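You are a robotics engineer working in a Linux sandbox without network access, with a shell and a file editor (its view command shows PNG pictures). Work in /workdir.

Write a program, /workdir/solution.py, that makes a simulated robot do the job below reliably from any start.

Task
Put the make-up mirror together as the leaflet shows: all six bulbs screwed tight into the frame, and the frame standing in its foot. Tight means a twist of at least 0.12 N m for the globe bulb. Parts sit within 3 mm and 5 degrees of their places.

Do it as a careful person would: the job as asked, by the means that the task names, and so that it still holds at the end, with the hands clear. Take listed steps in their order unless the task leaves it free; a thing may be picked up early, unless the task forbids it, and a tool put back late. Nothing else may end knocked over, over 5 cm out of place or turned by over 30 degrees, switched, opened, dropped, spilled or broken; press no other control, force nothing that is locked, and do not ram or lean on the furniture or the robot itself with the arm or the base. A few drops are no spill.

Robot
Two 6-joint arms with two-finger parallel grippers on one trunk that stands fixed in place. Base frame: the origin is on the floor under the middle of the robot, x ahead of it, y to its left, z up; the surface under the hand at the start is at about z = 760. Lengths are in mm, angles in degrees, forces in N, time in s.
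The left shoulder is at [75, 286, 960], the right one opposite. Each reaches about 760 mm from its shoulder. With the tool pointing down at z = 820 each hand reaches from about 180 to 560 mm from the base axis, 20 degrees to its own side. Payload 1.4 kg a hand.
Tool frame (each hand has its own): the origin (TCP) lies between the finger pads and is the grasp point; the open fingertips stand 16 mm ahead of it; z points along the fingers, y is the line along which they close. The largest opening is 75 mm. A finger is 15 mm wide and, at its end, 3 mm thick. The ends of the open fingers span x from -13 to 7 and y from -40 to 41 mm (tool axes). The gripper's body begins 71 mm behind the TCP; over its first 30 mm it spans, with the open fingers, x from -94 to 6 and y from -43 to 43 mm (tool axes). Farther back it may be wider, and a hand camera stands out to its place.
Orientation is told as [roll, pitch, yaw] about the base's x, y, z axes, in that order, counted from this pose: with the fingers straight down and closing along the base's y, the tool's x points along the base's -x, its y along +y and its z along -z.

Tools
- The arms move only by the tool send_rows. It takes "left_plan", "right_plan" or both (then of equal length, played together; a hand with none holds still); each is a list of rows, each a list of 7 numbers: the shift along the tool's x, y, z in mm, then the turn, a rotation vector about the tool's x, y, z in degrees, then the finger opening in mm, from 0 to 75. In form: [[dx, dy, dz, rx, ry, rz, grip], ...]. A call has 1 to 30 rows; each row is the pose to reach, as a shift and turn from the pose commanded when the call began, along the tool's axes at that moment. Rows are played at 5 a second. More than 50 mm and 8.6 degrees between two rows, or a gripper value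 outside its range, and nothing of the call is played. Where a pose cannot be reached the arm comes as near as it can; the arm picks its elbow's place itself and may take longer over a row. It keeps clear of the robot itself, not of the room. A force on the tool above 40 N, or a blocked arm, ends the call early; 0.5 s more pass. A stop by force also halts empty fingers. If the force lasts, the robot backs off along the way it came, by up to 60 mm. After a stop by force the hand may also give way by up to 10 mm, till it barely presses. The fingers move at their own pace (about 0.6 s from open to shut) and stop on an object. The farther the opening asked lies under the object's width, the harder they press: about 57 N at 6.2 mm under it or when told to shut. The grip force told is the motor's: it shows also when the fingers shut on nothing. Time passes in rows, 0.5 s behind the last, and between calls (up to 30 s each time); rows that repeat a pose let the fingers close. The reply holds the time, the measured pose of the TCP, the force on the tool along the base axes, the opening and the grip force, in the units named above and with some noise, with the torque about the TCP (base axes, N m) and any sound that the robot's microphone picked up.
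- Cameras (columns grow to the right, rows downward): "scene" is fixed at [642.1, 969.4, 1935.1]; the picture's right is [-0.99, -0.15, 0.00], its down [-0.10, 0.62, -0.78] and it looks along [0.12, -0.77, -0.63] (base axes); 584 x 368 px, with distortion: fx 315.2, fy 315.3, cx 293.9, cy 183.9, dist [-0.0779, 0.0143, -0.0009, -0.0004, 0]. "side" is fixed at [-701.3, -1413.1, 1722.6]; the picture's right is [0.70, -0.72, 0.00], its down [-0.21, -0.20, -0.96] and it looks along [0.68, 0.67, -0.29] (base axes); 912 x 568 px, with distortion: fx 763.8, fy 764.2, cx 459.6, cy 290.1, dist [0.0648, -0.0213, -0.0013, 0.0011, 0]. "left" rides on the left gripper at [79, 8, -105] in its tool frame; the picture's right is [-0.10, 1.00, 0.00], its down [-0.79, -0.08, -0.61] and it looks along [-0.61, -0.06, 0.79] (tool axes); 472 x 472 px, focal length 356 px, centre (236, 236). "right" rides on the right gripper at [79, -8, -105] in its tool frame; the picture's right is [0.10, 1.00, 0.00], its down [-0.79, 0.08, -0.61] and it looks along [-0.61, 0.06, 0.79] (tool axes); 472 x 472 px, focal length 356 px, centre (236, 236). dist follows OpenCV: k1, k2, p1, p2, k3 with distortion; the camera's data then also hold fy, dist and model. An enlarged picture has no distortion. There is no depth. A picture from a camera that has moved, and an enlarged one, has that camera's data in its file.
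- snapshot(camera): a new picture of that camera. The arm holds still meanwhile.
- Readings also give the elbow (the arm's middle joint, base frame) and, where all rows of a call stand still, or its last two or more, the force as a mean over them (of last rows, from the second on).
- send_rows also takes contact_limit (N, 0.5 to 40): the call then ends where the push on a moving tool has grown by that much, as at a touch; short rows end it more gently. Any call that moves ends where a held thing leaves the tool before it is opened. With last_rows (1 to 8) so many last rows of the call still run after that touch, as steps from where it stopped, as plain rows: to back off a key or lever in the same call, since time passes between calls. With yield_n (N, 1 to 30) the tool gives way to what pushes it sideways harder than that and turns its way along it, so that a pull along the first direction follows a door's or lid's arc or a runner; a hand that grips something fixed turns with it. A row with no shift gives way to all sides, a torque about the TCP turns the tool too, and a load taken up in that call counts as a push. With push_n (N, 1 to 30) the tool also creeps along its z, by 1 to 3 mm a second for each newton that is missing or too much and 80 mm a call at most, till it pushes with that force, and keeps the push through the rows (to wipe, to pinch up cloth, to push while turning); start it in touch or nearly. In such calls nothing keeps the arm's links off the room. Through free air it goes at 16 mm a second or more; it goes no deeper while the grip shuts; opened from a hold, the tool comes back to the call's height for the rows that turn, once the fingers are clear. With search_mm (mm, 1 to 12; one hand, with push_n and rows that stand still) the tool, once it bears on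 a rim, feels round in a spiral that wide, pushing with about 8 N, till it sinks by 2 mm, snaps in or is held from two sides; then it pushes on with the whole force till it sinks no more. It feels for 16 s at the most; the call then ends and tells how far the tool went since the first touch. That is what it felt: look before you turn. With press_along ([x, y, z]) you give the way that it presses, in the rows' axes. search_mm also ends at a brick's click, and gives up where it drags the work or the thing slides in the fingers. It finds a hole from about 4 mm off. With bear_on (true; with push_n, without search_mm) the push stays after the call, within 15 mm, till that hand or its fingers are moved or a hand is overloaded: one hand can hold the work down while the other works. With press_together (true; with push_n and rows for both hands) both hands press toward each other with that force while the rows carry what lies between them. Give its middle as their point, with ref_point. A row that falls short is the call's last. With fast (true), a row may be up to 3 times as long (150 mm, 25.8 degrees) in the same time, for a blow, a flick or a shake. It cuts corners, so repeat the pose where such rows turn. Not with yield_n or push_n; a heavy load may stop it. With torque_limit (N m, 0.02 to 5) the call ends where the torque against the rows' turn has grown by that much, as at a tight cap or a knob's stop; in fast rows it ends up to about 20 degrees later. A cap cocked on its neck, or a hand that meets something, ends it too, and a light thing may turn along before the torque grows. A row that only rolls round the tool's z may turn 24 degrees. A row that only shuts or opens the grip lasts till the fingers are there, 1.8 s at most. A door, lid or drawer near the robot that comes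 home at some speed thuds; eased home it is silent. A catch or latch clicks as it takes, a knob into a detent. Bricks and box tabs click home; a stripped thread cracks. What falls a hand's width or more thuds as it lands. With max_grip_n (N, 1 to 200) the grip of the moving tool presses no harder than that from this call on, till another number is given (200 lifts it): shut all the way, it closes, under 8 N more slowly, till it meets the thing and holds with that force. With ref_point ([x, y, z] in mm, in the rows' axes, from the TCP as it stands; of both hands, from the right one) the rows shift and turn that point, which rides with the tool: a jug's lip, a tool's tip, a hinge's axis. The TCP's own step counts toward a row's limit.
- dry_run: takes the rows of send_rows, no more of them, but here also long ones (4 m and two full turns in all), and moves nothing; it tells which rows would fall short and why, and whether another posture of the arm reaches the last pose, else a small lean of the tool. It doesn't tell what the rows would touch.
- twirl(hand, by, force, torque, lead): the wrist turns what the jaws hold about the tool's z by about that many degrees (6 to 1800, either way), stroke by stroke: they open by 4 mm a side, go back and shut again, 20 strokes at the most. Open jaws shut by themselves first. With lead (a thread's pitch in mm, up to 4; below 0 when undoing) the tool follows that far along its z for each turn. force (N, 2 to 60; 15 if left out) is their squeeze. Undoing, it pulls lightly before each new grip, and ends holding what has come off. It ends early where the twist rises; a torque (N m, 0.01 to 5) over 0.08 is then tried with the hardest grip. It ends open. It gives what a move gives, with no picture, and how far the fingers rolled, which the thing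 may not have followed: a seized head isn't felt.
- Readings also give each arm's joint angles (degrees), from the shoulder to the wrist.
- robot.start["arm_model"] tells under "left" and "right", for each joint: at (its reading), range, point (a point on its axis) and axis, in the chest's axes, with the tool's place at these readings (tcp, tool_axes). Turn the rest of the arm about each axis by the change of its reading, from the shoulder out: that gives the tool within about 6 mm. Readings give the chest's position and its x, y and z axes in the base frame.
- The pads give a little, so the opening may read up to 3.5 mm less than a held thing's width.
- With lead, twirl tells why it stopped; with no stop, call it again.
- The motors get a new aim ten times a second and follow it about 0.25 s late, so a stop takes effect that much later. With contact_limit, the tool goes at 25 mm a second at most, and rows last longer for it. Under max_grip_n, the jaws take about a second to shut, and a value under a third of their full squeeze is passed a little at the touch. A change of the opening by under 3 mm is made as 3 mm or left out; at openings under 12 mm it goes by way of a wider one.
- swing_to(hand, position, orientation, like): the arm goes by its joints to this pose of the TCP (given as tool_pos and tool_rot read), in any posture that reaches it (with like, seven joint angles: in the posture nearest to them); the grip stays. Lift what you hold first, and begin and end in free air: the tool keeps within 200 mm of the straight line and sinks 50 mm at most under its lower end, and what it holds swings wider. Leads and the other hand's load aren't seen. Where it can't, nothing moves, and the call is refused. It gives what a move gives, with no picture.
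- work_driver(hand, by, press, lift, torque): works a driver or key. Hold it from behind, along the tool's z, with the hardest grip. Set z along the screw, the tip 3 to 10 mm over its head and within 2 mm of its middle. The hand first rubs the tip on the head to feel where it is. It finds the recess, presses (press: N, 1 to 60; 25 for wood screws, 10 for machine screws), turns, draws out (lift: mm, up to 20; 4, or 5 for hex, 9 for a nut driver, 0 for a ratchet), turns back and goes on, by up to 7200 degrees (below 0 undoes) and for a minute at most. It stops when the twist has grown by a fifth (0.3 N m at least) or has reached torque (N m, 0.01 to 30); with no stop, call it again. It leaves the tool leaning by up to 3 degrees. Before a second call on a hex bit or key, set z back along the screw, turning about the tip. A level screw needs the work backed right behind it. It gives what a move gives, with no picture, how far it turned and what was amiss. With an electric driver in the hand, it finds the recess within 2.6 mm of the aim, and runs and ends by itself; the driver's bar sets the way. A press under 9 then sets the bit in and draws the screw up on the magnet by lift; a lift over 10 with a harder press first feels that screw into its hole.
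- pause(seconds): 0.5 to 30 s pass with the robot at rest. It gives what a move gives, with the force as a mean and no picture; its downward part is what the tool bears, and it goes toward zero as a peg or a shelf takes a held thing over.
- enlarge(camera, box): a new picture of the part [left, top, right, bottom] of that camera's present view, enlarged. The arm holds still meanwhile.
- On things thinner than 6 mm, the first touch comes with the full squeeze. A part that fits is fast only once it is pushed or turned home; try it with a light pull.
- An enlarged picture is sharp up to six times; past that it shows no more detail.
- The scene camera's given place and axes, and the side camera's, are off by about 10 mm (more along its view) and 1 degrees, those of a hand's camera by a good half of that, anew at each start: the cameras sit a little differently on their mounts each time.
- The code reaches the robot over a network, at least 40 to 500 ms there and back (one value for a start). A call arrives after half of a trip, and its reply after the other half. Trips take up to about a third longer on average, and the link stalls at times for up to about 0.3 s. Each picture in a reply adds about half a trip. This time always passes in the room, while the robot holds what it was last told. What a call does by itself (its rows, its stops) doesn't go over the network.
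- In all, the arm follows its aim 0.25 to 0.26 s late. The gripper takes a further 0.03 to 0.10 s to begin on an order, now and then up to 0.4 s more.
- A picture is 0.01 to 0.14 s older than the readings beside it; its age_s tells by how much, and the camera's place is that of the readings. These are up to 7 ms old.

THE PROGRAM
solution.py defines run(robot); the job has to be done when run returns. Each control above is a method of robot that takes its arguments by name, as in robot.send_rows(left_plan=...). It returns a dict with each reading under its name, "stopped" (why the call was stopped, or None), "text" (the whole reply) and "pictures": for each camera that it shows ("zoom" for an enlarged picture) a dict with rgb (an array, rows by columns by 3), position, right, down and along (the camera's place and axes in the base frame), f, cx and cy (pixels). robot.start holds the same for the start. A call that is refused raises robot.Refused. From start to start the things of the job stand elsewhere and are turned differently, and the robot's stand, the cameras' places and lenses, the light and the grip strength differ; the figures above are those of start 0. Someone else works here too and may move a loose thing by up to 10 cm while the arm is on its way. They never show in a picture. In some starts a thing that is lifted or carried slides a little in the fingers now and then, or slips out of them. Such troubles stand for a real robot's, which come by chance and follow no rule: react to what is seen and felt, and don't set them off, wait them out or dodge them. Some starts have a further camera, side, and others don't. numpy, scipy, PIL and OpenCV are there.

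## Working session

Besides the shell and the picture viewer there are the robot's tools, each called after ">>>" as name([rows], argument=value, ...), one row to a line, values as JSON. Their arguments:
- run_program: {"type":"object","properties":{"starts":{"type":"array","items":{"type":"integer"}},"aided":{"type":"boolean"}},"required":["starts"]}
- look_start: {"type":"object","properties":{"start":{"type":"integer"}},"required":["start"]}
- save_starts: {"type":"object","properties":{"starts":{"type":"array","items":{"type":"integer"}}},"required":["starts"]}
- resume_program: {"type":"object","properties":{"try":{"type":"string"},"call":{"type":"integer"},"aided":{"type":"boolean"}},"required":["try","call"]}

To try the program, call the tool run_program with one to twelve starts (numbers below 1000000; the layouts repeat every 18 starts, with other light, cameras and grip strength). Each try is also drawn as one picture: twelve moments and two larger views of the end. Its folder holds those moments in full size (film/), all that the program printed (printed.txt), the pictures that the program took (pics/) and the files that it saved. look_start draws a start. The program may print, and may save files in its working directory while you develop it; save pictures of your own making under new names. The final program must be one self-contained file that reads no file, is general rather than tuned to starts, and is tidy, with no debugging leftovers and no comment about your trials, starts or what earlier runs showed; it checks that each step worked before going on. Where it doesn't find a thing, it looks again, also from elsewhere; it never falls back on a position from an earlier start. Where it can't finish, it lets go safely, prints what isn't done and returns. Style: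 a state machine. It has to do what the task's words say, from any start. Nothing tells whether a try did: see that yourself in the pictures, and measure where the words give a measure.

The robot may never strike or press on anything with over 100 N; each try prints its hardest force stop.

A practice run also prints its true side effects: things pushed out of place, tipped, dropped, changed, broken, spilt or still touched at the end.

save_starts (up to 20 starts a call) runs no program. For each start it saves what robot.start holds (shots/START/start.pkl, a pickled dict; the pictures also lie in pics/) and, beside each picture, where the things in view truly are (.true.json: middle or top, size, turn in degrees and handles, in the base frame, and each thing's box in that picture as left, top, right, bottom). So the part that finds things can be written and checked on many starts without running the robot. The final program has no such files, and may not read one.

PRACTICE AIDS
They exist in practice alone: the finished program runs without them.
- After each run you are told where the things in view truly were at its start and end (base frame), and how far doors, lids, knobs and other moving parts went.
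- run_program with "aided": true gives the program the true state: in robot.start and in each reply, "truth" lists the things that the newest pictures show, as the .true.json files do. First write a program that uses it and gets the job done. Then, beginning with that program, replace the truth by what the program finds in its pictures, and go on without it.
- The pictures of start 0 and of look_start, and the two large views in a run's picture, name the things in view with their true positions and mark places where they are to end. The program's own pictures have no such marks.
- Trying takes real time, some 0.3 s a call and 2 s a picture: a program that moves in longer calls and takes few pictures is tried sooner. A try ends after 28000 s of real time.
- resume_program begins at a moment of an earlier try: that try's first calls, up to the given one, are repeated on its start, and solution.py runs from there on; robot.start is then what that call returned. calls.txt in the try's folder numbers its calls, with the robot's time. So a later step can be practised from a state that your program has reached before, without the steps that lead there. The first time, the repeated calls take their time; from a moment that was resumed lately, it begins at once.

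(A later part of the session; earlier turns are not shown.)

View /workdir/tmp/ov0.png

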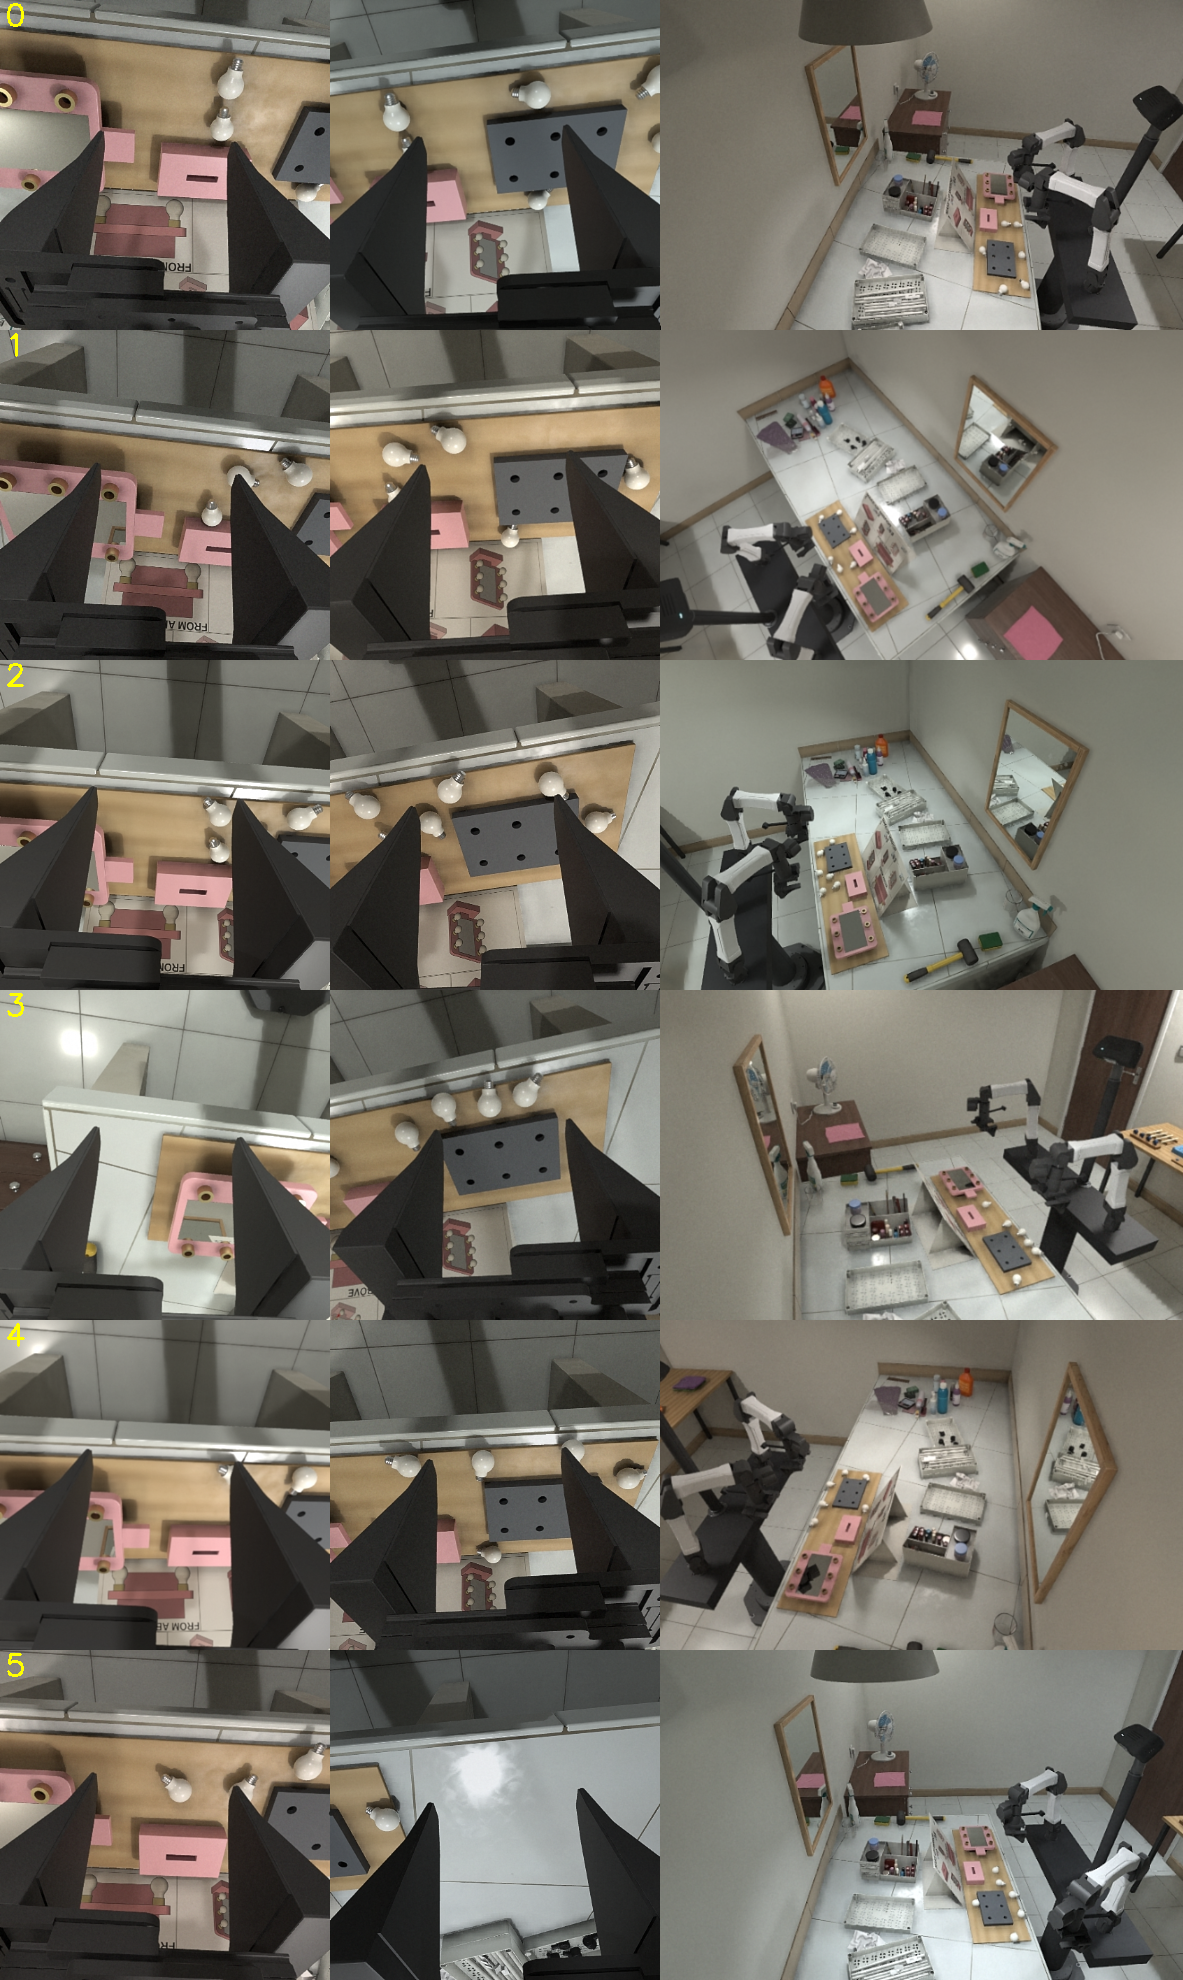

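View /workdir/tmp/ov1.png

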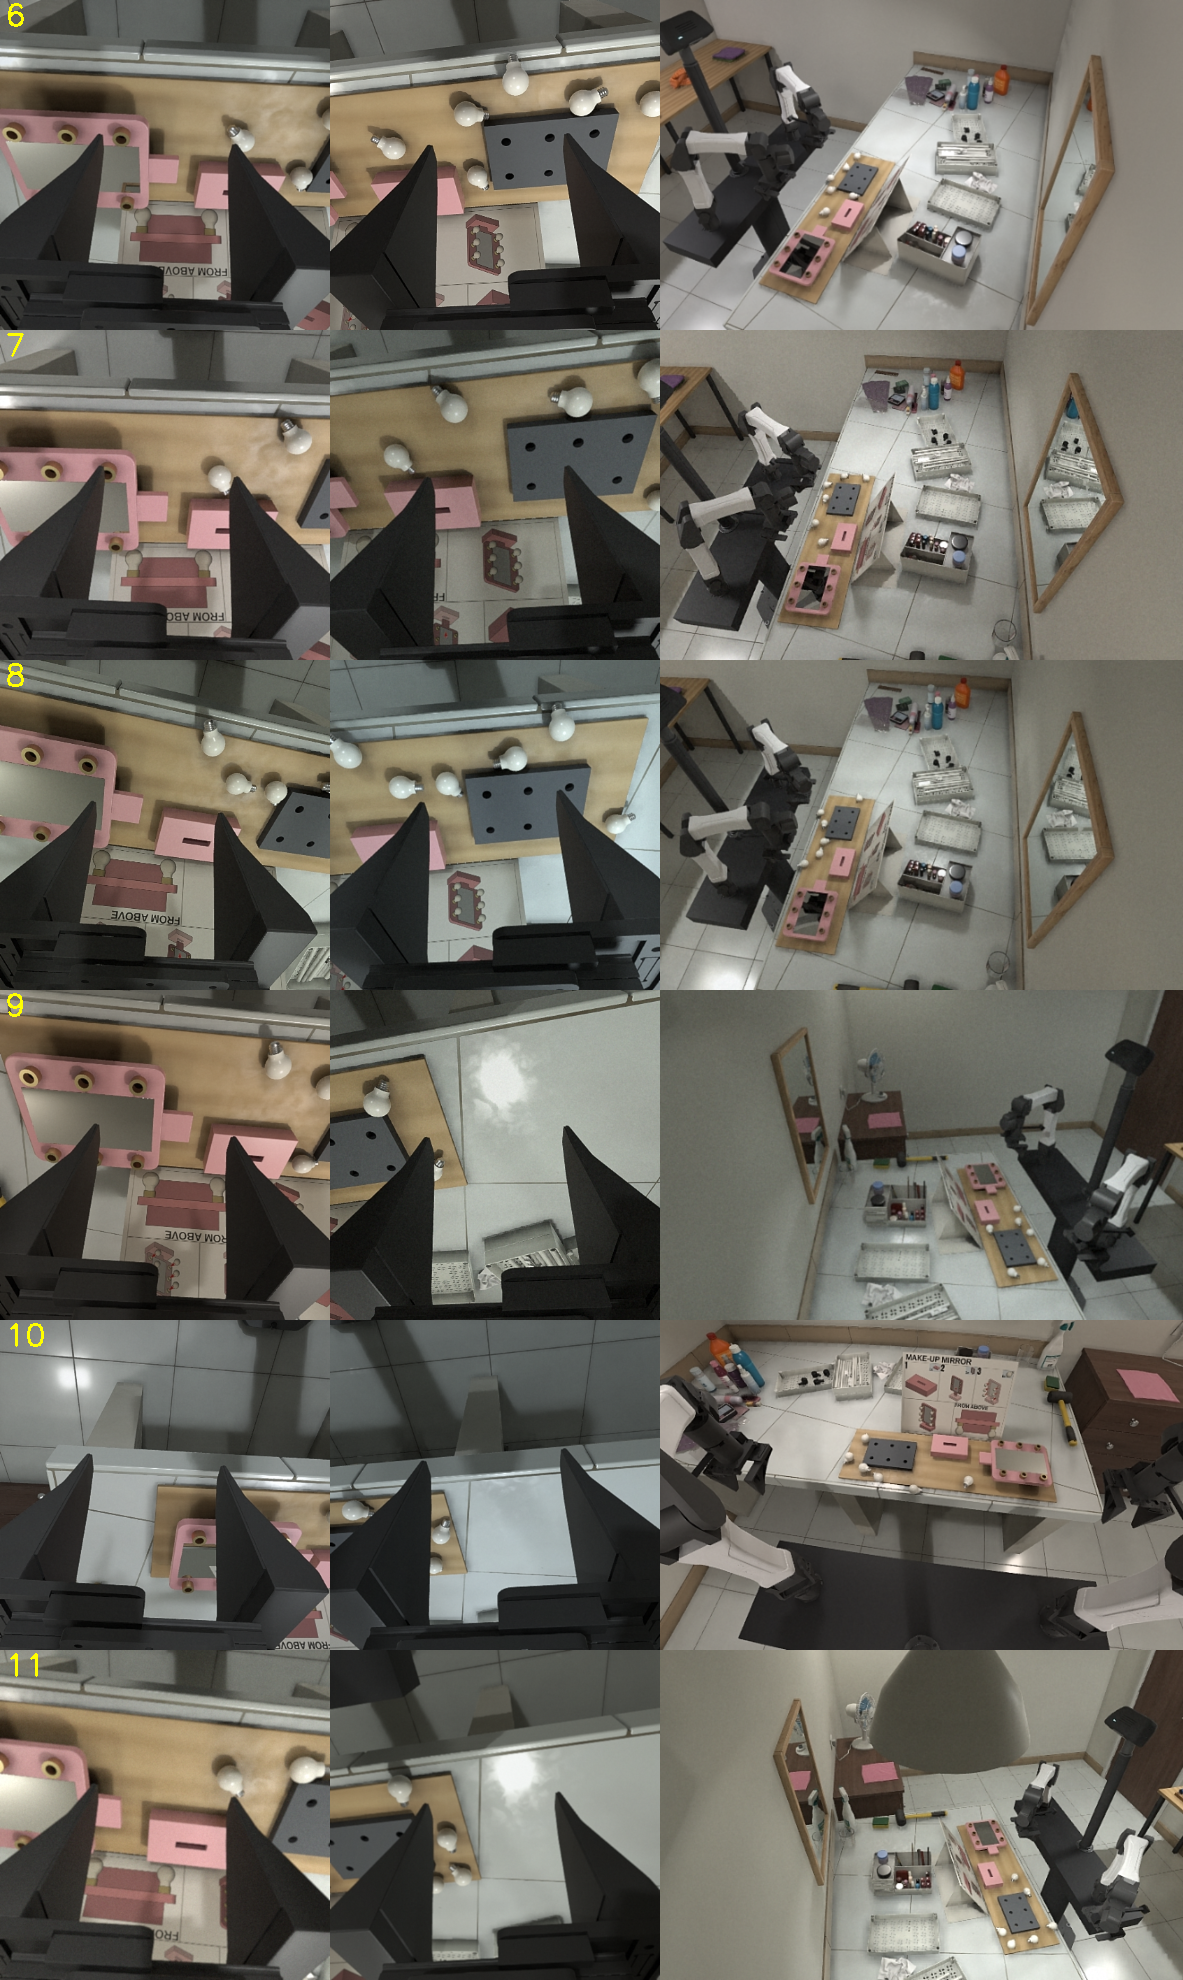

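View /workdir/tmp/ov2.png

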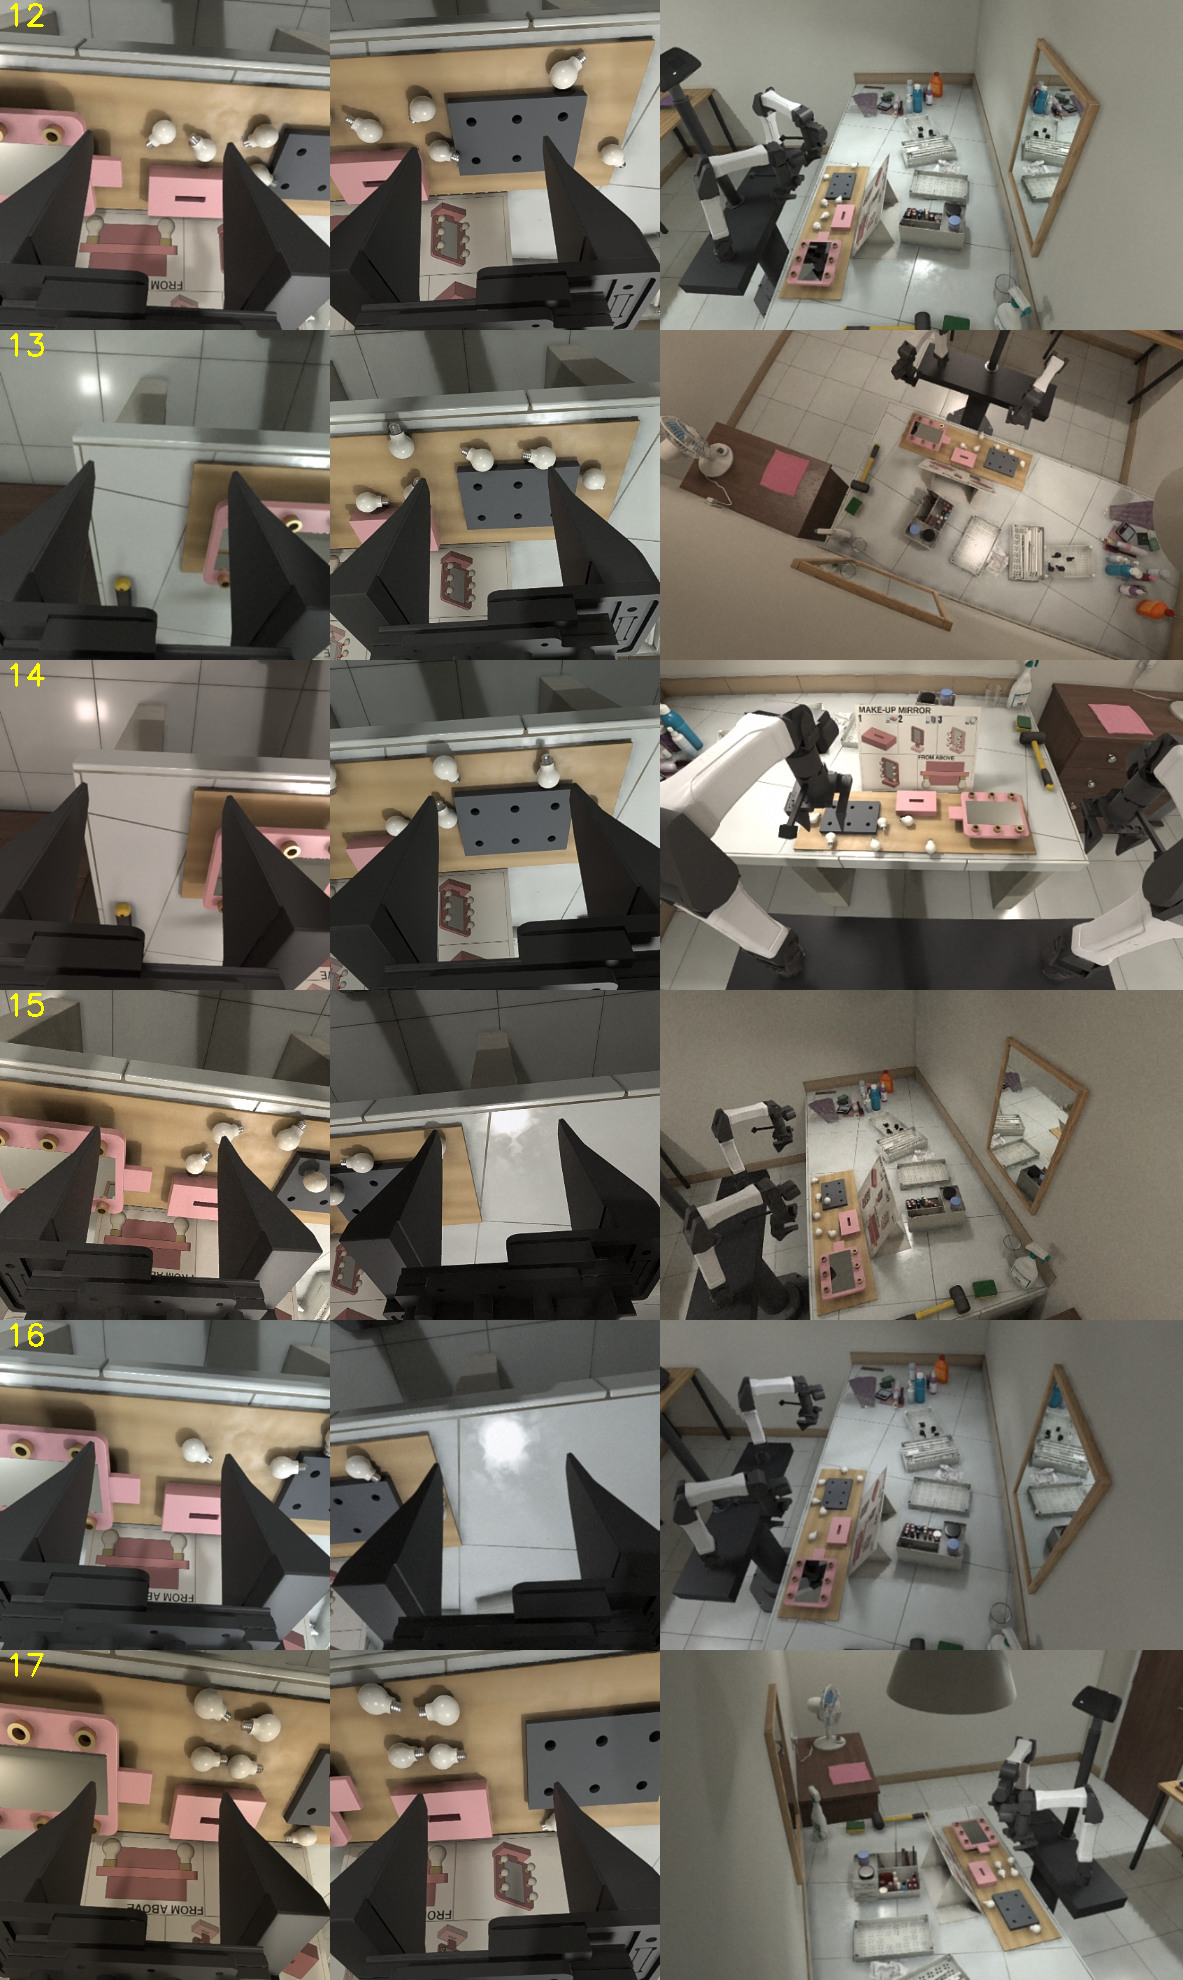

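>>> look_start(start=17)

```text
time_s: 0.0
left_tool_pos: [284.4, 173.6, 995.6]
left_tool_rot: [-0.4, -0.2, -0.4]
left_ft_force: [-0.3, 0.9, 0.8]
left_moment: [0.04, -0.02, -0.02]
left_opening: 75.0
left_grasp_force: 0.0
left_joint angles: [25.1, 5.1, 0.0, 95.7, 78.9, 89.7, 24.7]
left_elbow: [99.1, 281.9, 1223.1]
right_tool_pos: [266.3, -42.1, 995.8]
right_tool_rot: [-0.5, 1.0, 0.2]
right_ft_force: [0.3, 0.2, 0.2]
right_moment: [0.03, -0.04, 0.04]
right_opening: 75.0
right_grasp_force: 0.1
right_joint angles: [45.7, 20.7, 0.0, 76.6, 83.7, 89.6, 45.5]
right_elbow: [139.1, -218.9, 1207.1]
chest position: [0.0, 0.0, 960.1]
chest axes: [[1.0, -0.0002, 0.0], [0.0002, 1.0, 0.0], [0.0, 0.0, 1.0]]
pictures: runs/002_start17/pics/000_scene.png, runs/002_start17/pics/000_right.png, runs/002_start17/pics/000_left.png, runs/002_start17/pics/000_side.png
```

View /workdir/runs/002_start17/pics/000_side.png

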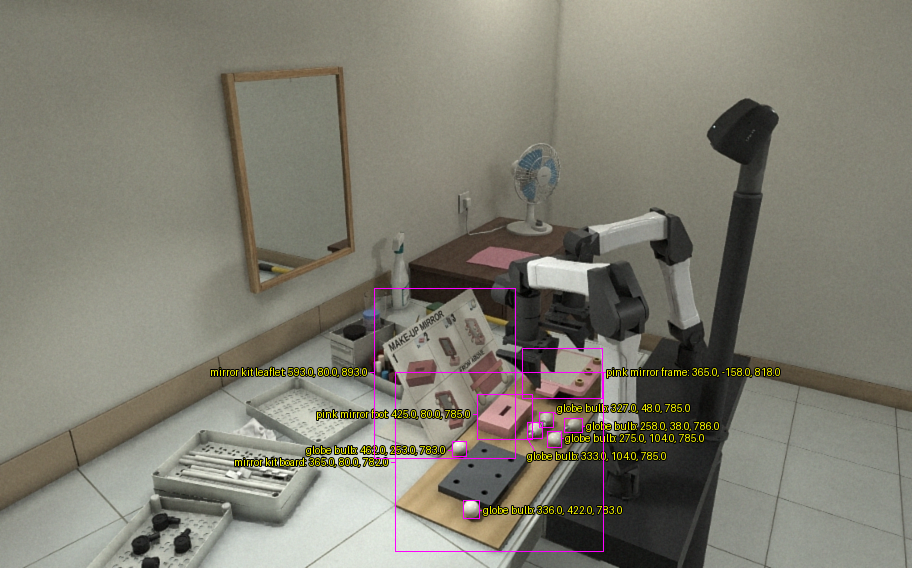

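```bash
cd /workdir; cat > solution.py <<'E'
import numpy as np, cv2
def run(robot):
    print([a for a in dir(robot) if not a.startswith('_')])
    r=robot.enlarge(camera='scene', box=[350,70,580,240])
    r=robot.enlarge(camera='scene', box=[350,70,470,160])
    r=robot.enlarge(camera='scene', box=[440,70,580,160])
    r=robot.enlarge(camera='scene', box=[350,150,470,240])
    r=robot.enlarge(camera='scene', box=[440,150,580,240])
    r=robot.enlarge(camera='scene', box=[400,220,660,350])
    print(r.keys(), r['pictures'].keys(), r['text'])
    print({k:(v if k!='rgb' else v.shape) for k,v in r['pictures']['zoom'].items()})
    print(robot.start['truth'])
E
python3 -c "
import json
for t in json.load(open('/workdir/shots/14/pics/000_scene.true.json'))['things']: print(t)
import pickle
d=pickle.load(open('/workdir/shots/14/start.pkl','rb'));print(d['pictures']['scene']['rgb'].shape)
"
```

```text
{'name': 'pink mirror frame', 'centre': [515.0, -208.0, 818.0], 'size': [180.0, 255.0, 29.0], 'yaw': 180.0, 'tilt': 0, 'foot_top_z': [804.0, 833.0], 'box': [322, 146, 412, 199]}
{'name': 'globe bulb', 'centre': [502.0, 63.0, 783.0], 'size': [34.0, 34.0, 51.0], 'yaw': 27.0, 'tilt': 70, 'foot_top_z': [755.0, 811.0], 'box': [267, 174, 283, 185]}
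{'name': 'globe bulb', 'centre': [408.0, 159.0, 783.0], 'size': [34.0, 34.0, 51.0], 'yaw': -13.0, 'tilt': 70, 'foot_top_z': [755.0, 811.0], 'box': [234, 199, 247, 213]}
{'name': 'globe bulb', 'centre': [417.0, 303.0, 786.0], 'size': [34.0, 34.0, 51.0], 'yaw': -81.0, 'tilt': 90, 'foot_top_z': [764.0, 808.0], 'box': [185, 193, 197, 209]}
{'name': 'globe bulb', 'centre': [507.0, 379.0, 783.0], 'size': [34.0, 34.0, 51.0], 'yaw': 58.0, 'tilt': 70, 'foot_top_z': [754.0, 812.0], 'box': [167, 171, 180, 182]}
{'name': 'globe bulb', 'centre': [405.0, -20.0, 786.0], 'size': [34.0, 34.0, 51.0], 'yaw': -90.0, 'tilt': 90, 'foot_top_z': [764.0, 807.0], 'box': [296, 198, 308, 216]}
{'name': 'globe bulb', 'centre': [481.0, 140.0, 786.0], 'size': [34.0, 34.0, 51.0], 'yaw': 106.0, 'tilt': 90, 'foot_top_z': [767.0, 805.0], 'box': [243, 176, 254, 191]}
{'name': 'mirror kit board', 'centre': [515.0, 30.0, 782.0], 'size': [800.0, 250.0, 44.0], 'yaw': -90.0, 'tilt': 0, 'foot_top_z': [760.0, 804.0], 'box': [148, 147, 421, 217]}
{'name': 'pink mirror foot', 'centre': [575.0, 30.0, 785.0], 'size': [140.0, 90.0, 32.0], 'yaw': -90.0, 'tilt': 0, 'foot_top_z': [769.0, 801.0], 'box': [263, 145, 309, 174]}
(368, 584, 3)
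```

```bash
cd /workdir; cat > solution.py <<'E'
import numpy as np, cv2
def run(robot):
    print([a for a in dir(robot) if not a.startswith('_')])
    r=robot.enlarge(camera='scene', box=[215,45,365,150])
    r=robot.enlarge(camera='scene', box=[215,45,300,105])
    r=robot.enlarge(camera='scene', box=[280,45,365,105])
    r=robot.enlarge(camera='scene', box=[215,95,300,150])
    r=robot.enlarge(camera='scene', box=[280,95,365,150])
    r=robot.enlarge(camera='scene', box=[255,135,425,220])
    print(r.keys(), r['pictures'].keys(), r['text'])
    print({k:(v if k!='rgb' else v.shape) for k,v in r['pictures']['zoom'].items()})
    print(robot.start['truth'])
    r=robot.enlarge(camera='left', box=[100,100,300,300])
    print({k:(v if k!='rgb' else v.shape) for k,v in r['pictures']['zoom'].items()})
    r=robot.enlarge(camera='left', box=[0,0,472,472])
    print({k:(v if k!='rgb' else v.shape) for k,v in r['pictures']['zoom'].items()})
    r=robot.send_rows(left_plan=[[0,0,-10,0,0,0,75]])
    print(r.keys(), r['pictures'].keys(), r['text'])
    print(r['truth'])
E
```

```text
(no output)
```

>>> run_program(starts=[14], aided=true)

```text
start 14: the program ran to its end; ended at 2 s after 9 calls; force stops 0; side effects: none; picture: runs/003_start14/film.png
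truly, at the start (base frame, mm): pink mirror frame middle [515.0, -208.0, 818.0], turned 180.0 degrees; globe bulb middle [502.0, 63.0, 783.0], turned 27.0 degrees; globe bulb middle [408.0, 159.0, 783.0], turned -13.0 degrees; globe bulb middle [417.0, 303.0, 786.0], turned -81.0 degrees; globe bulb middle [507.0, 379.0, 783.0], turned 58.0 degrees; globe bulb middle [405.0, -20.0, 786.0], turned -90.0 degrees; globe bulb middle [481.0, 140.0, 786.0], turned 106.0 degrees; mirror kit board middle [515.0, 30.0, 782.0], turned -90.0 degrees; pink mirror foot middle [575.0, 30.0, 785.0], turned -90.0 degrees
truly, at the end (base frame, mm): pink mirror frame middle [515.0, -208.0, 818.0], turned 180.0 degrees; globe bulb middle [502.0, 63.0, 783.0], turned 27.0 degrees; globe bulb middle [408.0, 159.0, 783.0], turned -13.0 degrees; globe bulb middle [417.0, 303.0, 786.0], turned -81.0 degrees; globe bulb middle [507.0, 379.0, 783.0], turned 58.0 degrees; globe bulb middle [405.0, -20.0, 786.0], turned -90.0 degrees; globe bulb middle [481.0, 140.0, 786.0], turned 106.0 degrees; mirror kit board middle [515.0, 30.0, 782.0], turned -90.0 degrees; pink mirror foot middle [575.0, 30.0, 785.0], turned -90.0 degrees
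eys(['stopped', 'text', 'time_s', 'left_tool_pos', 'left_tool_rot', 'left_ft_force', 'left_moment', 'left_opening', 'left_grasp_force', 'left_joint angles', 'left_elbow', 'right_tool_pos', 'right_tool_rot', 'right_ft_force', 'right_moment', 'right_opening', 'right_grasp_force', 'right_joint angles', 'right_elbow', "left joints allow a turn about the tool's z of", 'chest position', 'chest axes', 'head pan, tilt', 'truth', 'pictures']) dict_keys([]) time_s: 1.9
left_tool_pos: [321.8, 229.0, 1025.5]
left_tool_rot: [-0.3, -0.3, 0.0]
left_ft_force: [-4.9, 1.1, -3.9]
left_moment: [-0.04, -0.08, 0.01]
left_opening: 75.0
left_grasp_force: 0.1
left_joint angles: [13.0, 9.7, 0.0, 83.6, 86.3, 89.8, 13.0]
left_elbow: [122.9, 286.2, 1219.9]
right_tool_pos: [287.9, -421.4, 993.1]
right_tool_rot: [-0.6, 0.6, -0.2]
right_ft_force: [0.1, 0.1, 0.4]
right_moment: [-0.01, -0.01, 0.01]
right_opening: 75.0
right_grasp_force: 0.2
right_joint angles: [-23.6, 5.9, 0.0, 95.5, 78.9, 90.8, -23.5]
right_elbow: [103.0, -319.1, 1222.9]
left joints allow a turn about the tool's z of: [140.0, -110.0]
chest position: [-0.0, -0.2, 960.3]
chest axes: [[1.0, 0.0, 0.0], [0.0, 1.0, 0.0], [0.0, 0.0, 1.0]]
head pan, tilt: [0.4, 56.4]
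[{'name': 'pink mirror frame', 'centre': [515.0, -208.0, 818.0], 'size': [180.0, 255.0, 29.0], 'yaw': 180.0, 'tilt': 0, 'foot_top_z': [804.0, 833.0]}, {'name': 'globe bulb', 'centre': [502.0, 63.0, 783.0], 'size': [34.0, 34.0, 51.0], 'yaw': 27.0, 'tilt': 70, 'foot_top_z': [755.0, 811.0]}, {'name': 'globe bulb', 'centre': [408.0, 159.0, 783.0], 'size': [34.0, 34.0, 51.0], 'yaw': -13.0, 'tilt': 70, 'foot_top_z': [755.0, 811.0]}, {'name': 'globe bulb', 'centre': [417.0, 303.0, 786.0], 'size': [34.0, 34.0, 51.0], 'yaw': -81.0, 'tilt': 90, 'foot_top_z': [764.0, 808.0]}, {'name': 'globe bulb', 'centre': [507.0, 379.0, 783.0], 'size': [34.0, 34.0, 51.0], 'yaw': 58.0, 'tilt': 70, 'foot_top_z': [754.0, 812.0]}, {'name': 'globe bulb', 'centre': [405.0, -20.0, 786.0], 'size': [34.0, 34.0, 51.0], 'yaw': -90.0, 'tilt': 90, 'foot_top_z': [764.0, 807.0]}, {'name': 'globe bulb', 'centre': [481.0, 140.0, 786.0], 'size': [34.0, 34.0, 51.0], 'yaw': 106.0, 'tilt': 90, 'foot_top_z': [767.0, 805.0]}, {'name': 'mirror kit board', 'centre': [515.0, 30.0, 782.0], 'size': [800.0, 250.0, 44.0], 'yaw': -90.0, 'tilt': 0, 'foot_top_z': [760.0, 804.0]}, {'name': 'pink mirror foot', 'centre': [575.0, 30.0, 785.0], 'size': [140.0, 90.0, 32.0], 'yaw': -90.0, 'tilt': 0, 'foot_top_z': [769.0, 801.0]}]
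```

```bash
cd /workdir; ls -R runs/003_start14; head -c 3000 runs/003_start14/printed.txt; cat runs/003_start14/calls.txt; grep -a "'rgb'" runs/003_start14/printed.txt
```

```text
runs/003_start14:
calls.txt
film
film.png
pics
printed.txt
solution.py

runs/003_start14/film:
00_0s.png
01_0s.png
02_0s.png
03_0s.png
04_0s.png
05_0s.png
06_2s.png
07_2s.png
08_2s.png
09_2s.png
10_2s.png
11_2s.png

runs/003_start14/pics:
000_left.json
000_left.png
000_right.json
000_right.png
000_scene.json
000_scene.png
000_side.json
000_side.png
001_zoom.json
001_zoom.png
002_zoom.json
002_zoom.png
003_zoom.json
003_zoom.png
004_zoom.json
004_zoom.png
005_zoom.json
005_zoom.png
006_zoom.json
006_zoom.png
007_zoom.json
007_zoom.png
008_zoom.json
008_zoom.png
['Refused', 'start']
dict_keys(['stopped', 'text', '3.38 times; it has an f, cx and cy of its own', 'truth', 'pictures']) dict_keys(['zoom']) 3.38 times; it has an f, cx and cy of its own
{'position': array([3.3000e+01, 7.0000e-01, 1.4814e+03]), 'right': array([ 0.0078, -1.    ,  0.    ]), 'down': array([-0.8325, -0.0065, -0.5539]), 'along': array([ 0.5539,  0.0043, -0.8326]), 'f': 944.9, 'cx': 131.7, 'cy': 207.8, 'age_s': 0.036, 'rgb': (372, 584, 3)}
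[{'name': 'pink mirror frame', 'centre': [515.0, -208.0, 818.0], 'size': [180.0, 255.0, 29.0], 'yaw': 180.0, 'tilt': 0, 'foot_top_z': [804.0, 833.0]}, {'name': 'globe bulb', 'centre': [502.0, 63.0, 783.0], 'size': [34.0, 34.0, 51.0], 'yaw': 27.0, 'tilt': 70, 'foot_top_z': [755.0, 811.0]}, {'name': 'globe bulb', 'centre': [408.0, 159.0, 783.0], 'size': [34.0, 34.0, 51.0], 'yaw': -13.0, 'tilt': 70, 'foot_top_z': [755.0, 811.0]}, {'name': 'globe bulb', 'centre': [417.0, 303.0, 786.0], 'size': [34.0, 34.0, 51.0], 'yaw': -81.0, 'tilt': 90, 'foot_top_z': [764.0, 808.0]}, {'name': 'globe bulb', 'centre': [507.0, 379.0, 783.0], 'size': [34.0, 34.0, 51.0], 'yaw': 58.0, 'tilt': 70, 'foot_top_z': [754.0, 812.0]}, {'name': 'globe bulb', 'centre': [405.0, -20.0, 786.0], 'size': [34.0, 34.0, 51.0], 'yaw': -90.0, 'tilt': 90, 'foot_top_z': [764.0, 807.0]}, {'name': 'globe bulb', 'centre': [481.0, 140.0, 786.0], 'size': [34.0, 34.0, 51.0], 'yaw': 106.0, 'tilt': 90, 'foot_top_z': [767.0, 805.0]}, {'name': 'mirror kit board', 'centre': [515.0, 30.0, 782.0], 'size': [800.0, 250.0, 44.0], 'yaw': -90.0, 'tilt': 0, 'foot_top_z': [760.0, 804.0]}, {'name': 'pink mirror foot', 'centre': [575.0, 30.0, 785.0], 'size': [140.0, 90.0, 32.0], 'yaw': -90.0, 'tilt': 0, 'foot_top_z': [769.0, 801.0]}]
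{'position': array([ 243.2,  235.6, 1119.5]), 'right': array([ 0.0972,  0.9952, -0.0044]), 'down': array([ 0.7859, -0.074 ,  0.6138]), 'along': array([ 0.6106, -0.0631, -0.7894]), 'f': 840.5, 'cx': 321.0, 'cy': 321.0, 'age_s': 0.038, 'rgb': (472, 472, 3)}
{'position': array([ 243.2,  235.6, 1119.5]), 'right': array([ 0.0972,  0.9952, -0.0044]), 'down': array([ 0.7859, -0.074 ,  0.6138]), 'along': array([ 0.6106, -0.0631, -0.7894]), 'f': 356.1, 'cx': 236.0, 'cy': 236.0, 'age_s': 0.045, 'rgb': (472, 472, 3)}
dict_keys(['stopped', 'text', 'time_s', 'left_tool_pos', 'left_tool_rot', 'left_ft_force', 'left_moment', 'left_opening', 'left_grasp_force', 'left_joint angles', 'left_elbow', 'right_tool_pos', 'right_tool_rot', 'right_ft_force', 'right_moment', 'right_opening', 'right_grasp_force', 'right_joint angles', 'right_elbow', "left joints allow a turn about the tool's z of", 'chest position', 'chest axes', 'head pan, tilt', 'truth', 'pictures']) dict_keys([]) time_s: 1.9
left_tool_pos: [321.8, 229.0, 1025.5]
left_tool_rot: [-0.3, -0.3, 0.0]
left_ft_force: [-4.9, 1.1, -3.9]
left_moment: [-0.04, -0.08, 0.01]
left_opening: 75.0
left_grasp_force: 0.1
left_joint angles: [13.0, 9.7, 0.0, 83.6, 86.3, 89.8, 13.0]
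left_elbow: [122.9, 286.2, 1219.9]
r1 0.1 s enlarge
2 0.2 s enlarge
3 0.4 s enlarge
4 0.5 s enlarge
5 0.7 s enlarge
6 0.8 s enlarge
7 0.9 s enlarge
8 1.1 s enlarge
9 1.9 s send_rows
{'position': array([3.3000e+01, 7.0000e-01, 1.4814e+03]), 'right': array([ 0.0078, -1.    ,  0.    ]), 'down': array([-0.8325, -0.0065, -0.5539]), 'along': array([ 0.5539,  0.0043, -0.8326]), 'f': 944.9, 'cx': 131.7, 'cy': 207.8, 'age_s': 0.036, 'rgb': (372, 584, 3)}
{'position': array([ 243.2,  235.6, 1119.5]), 'right': array([ 0.0972,  0.9952, -0.0044]), 'down': array([ 0.7859, -0.074 ,  0.6138]), 'along': array([ 0.6106, -0.0631, -0.7894]), 'f': 840.5, 'cx': 321.0, 'cy': 321.0, 'age_s': 0.038, 'rgb': (472, 472, 3)}
{'position': array([ 243.2,  235.6, 1119.5]), 'right': array([ 0.0972,  0.9952, -0.0044]), 'down': array([ 0.7859, -0.074 ,  0.6138]), 'along': array([ 0.6106, -0.0631, -0.7894]), 'f': 356.1, 'cx': 236.0, 'cy': 236.0, 'age_s': 0.045, 'rgb': (472, 472, 3)}
```

View /workdir/runs/003_start14/film.png

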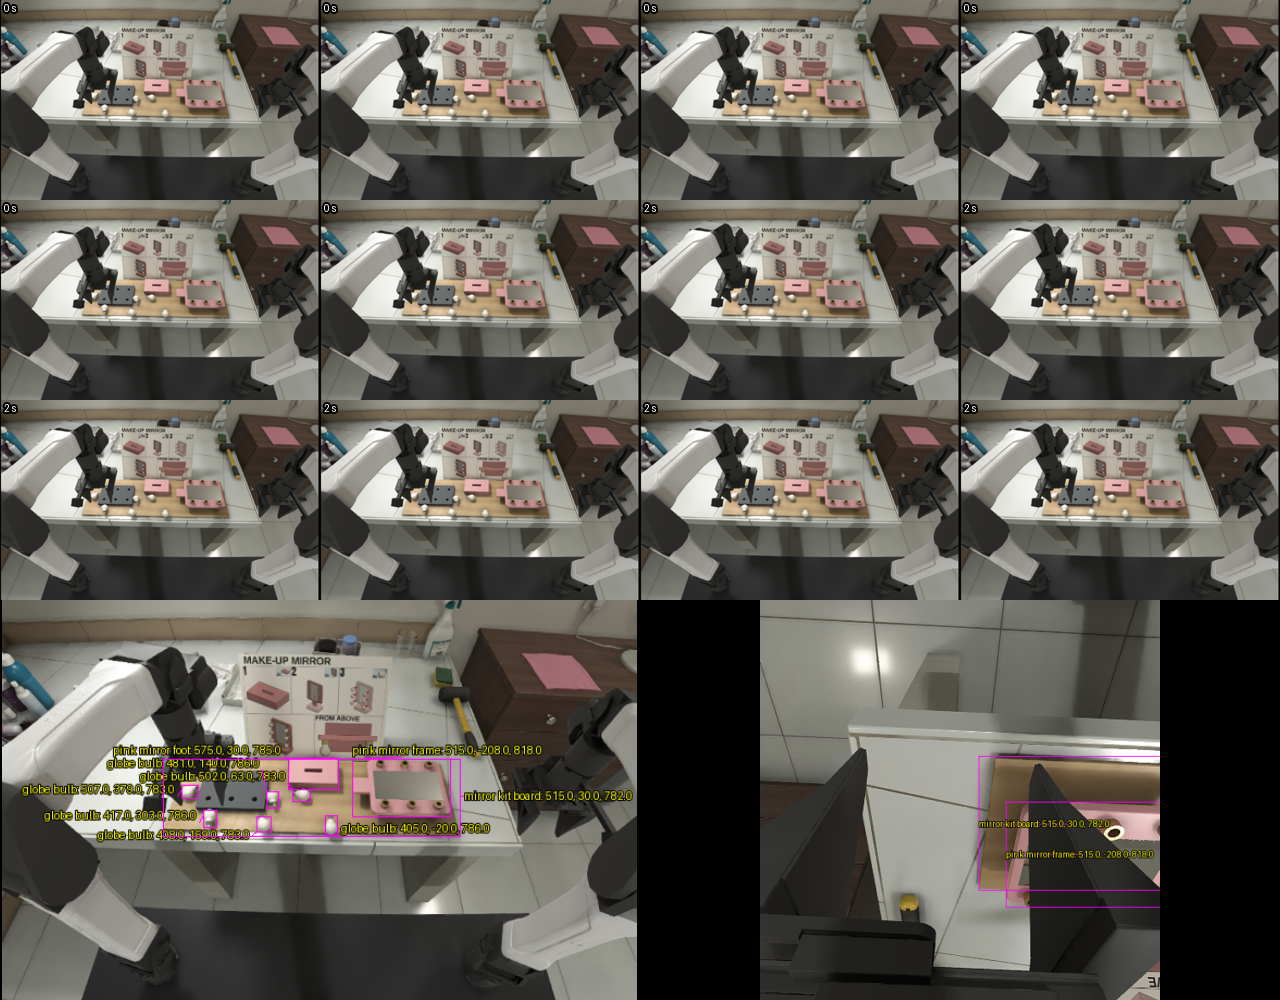

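```bash
cd /workdir; python3 -c "
import cv2,numpy as np
ims=[cv2.imread(f'runs/003_start14/pics/00{i}_zoom.png') for i in range(1,7)]
H=max(i.shape[0] for i in ims);W=max(i.shape[1] for i in ims)
ims=[np.pad(i,((0,H-i.shape[0]),(0,W-i.shape[1]),(0,0))) for i in ims]
cv2.imwrite('tmp/a.png',np.vstack([np.hstack([ims[1],ims[2]]),np.hstack([ims[3],ims[4]]),np.hstack([ims[0],ims[5]])]))
"
```

```text
(no output)
```

View /workdir/tmp/a.png

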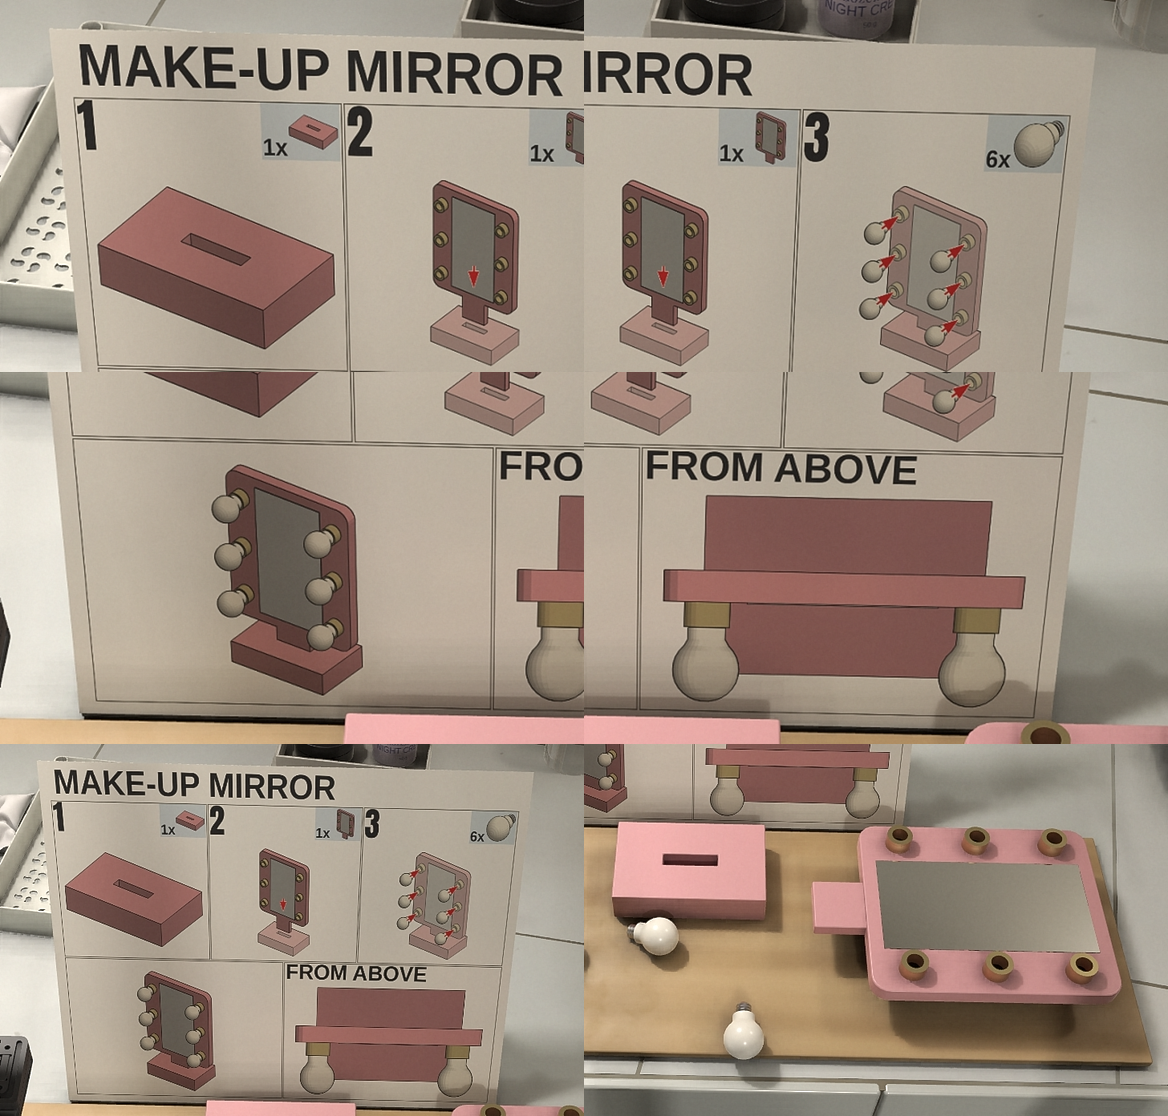

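```bash
cd /workdir
python3 -c "
import pickle,numpy as np
from scipy.spatial.transform import Rotation as R
np.set_printoptions(precision=2,suppress=True)
for s in [0,3,11]:
  d=pickle.load(open(f'shots/{s}/start.pkl','rb'))
  for h in ['left','right']:
    m=d['arm_model'][h]
    at=np.array(m['at']);P=np.array(m['point']);A=np.array(m['axis'])
    q=np.array([0,0,0,90,0,90,0.])
    Rm=np.eye(3);t=np.zeros(3);Ps=[];As=[]
    for i in range(7):
        Ps.append(Rm@P[i]+t);As.append(Rm@A[i])
        if i==2: continue
        r=R.from_rotvec(A[i]/np.linalg.norm(A[i])*np.radians(q[i]-at[i])).as_matrix()
        t=Rm@(P[i]-r@P[i])+t;Rm=Rm@r
    print(s,h,np.array(Ps).round(1).tolist(),np.array(As).round(3).tolist(),Rm@m['tcp']+t,(Rm@np.array(m['tool_axes']).T).T.round(3).tolist())
"
```

```text
0 left [[60.0, 300.0, -40.9], [80.0, 299.9, -0.0], [80.0, 299.9, -0.0], [80.0, 300.0, 264.0], [325.0, 300.0, 324.0], [399.0, 300.0, 363.5], [434.3, 300.0, 324.0]] [[0.0, 0.0, -1.0], [0.0, 1.0, 0.0], [0.0, 0.0, 0.0], [0.0, 1.0, -0.0], [0.0, 1.0, -0.0], [-0.0, 0.0, 1.0], [-1.0, -0.0, -0.0]] [565.35 299.97 279.98] [[-0.0, -0.0, -1.0], [-0.0, 1.0, -0.0], [1.0, 0.0, 0.0]]
0 right [[60.0, -300.0, -40.9], [80.0, -300.0, -0.0], [80.0, -300.0, -0.0], [80.0, -300.0, 264.0], [325.0, -300.0, 324.0], [398.9, -300.0, 363.5], [434.3, -300.0, 324.0]] [[0.0, 0.0, 1.0], [0.0, 1.0, 0.0], [0.0, 0.0, 0.0], [0.0, 1.0, -0.0], [0.0, 1.0, 0.0], [0.0, -0.0, -1.0], [1.0, -0.0, 0.0]] [ 565.17 -300.    279.99] [[0.0, 0.0, -1.0], [0.0, 1.0, 0.0], [1.0, -0.0, 0.0]]
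3 left [[60.0, 300.0, -40.9], [80.0, 300.0, 0.0], [80.0, 300.0, 0.0], [80.0, 299.9, 264.0], [324.9, 300.0, 324.0], [399.0, 300.0, 363.5], [434.2, 300.0, 324.1]] [[0.0, 0.0, -1.0], [0.0, 1.0, 0.0], [0.0, 0.0, 0.0], [0.0, 1.0, -0.0], [0.0, 1.0, -0.0], [-0.0, 0.0, 1.0], [-1.0, 0.0, -0.0]] [565.19 299.96 280.08] [[0.0, -0.0, -1.0], [0.0, 1.0, -0.0], [1.0, -0.0, 0.0]]
3 right [[60.0, -300.0, -40.9], [80.0, -299.9, 0.0], [80.0, -299.9, 0.0], [80.0, -299.9, 264.0], [325.0, -299.9, 324.0], [399.0, -300.0, 363.4], [434.3, -300.0, 324.0]] [[0.0, 0.0, 1.0], [-0.0, 1.0, 0.0], [0.0, 0.0, 0.0], [-0.0, 1.0, 0.0], [-0.0, 1.0, 0.0], [0.0, 0.0, -1.0], [1.0, -0.0, 0.0]] [ 565.21 -300.01  280.04] [[-0.0, 0.0, -1.0], [-0.0, 1.0, 0.0], [1.0, -0.0, 0.0]]
11 left [[60.0, 300.0, -40.9], [80.0, 300.0, 0.0], [80.0, 300.0, 0.0], [80.0, 300.0, 264.0], [325.0, 299.9, 324.0], [399.0, 300.0, 363.4], [434.4, 300.0, 324.0]] [[0.0, 0.0, -1.0], [-0.0, 1.0, 0.0], [0.0, 0.0, 0.0], [-0.0, 1.0, 0.0], [-0.0, 1.0, 0.0], [0.0, 0.0, 1.0], [-1.0, -0.0, 0.0]] [565.38 300.01 279.97] [[-0.0, -0.0, -1.0], [0.0, 1.0, 0.0], [1.0, 0.0, -0.0]]
11 right [[60.0, -300.0, -40.9], [80.1, -300.0, 0.0], [80.1, -300.0, 0.0], [80.0, -299.9, 264.0], [325.1, -300.0, 323.9], [399.0, -300.0, 363.5], [434.4, -300.0, 323.9]] [[0.0, 0.0, 1.0], [0.0, 1.0, 0.0], [0.0, 0.0, 0.0], [0.0, 1.0, 0.0], [0.0, 1.0, 0.0], [-0.0, -0.0, -1.0], [1.0, 0.0, -0.0]] [ 565.32 -300.01  279.95] [[-0.0, -0.0, -1.0], [-0.0, 1.0, -0.0], [1.0, 0.0, -0.0]]
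```

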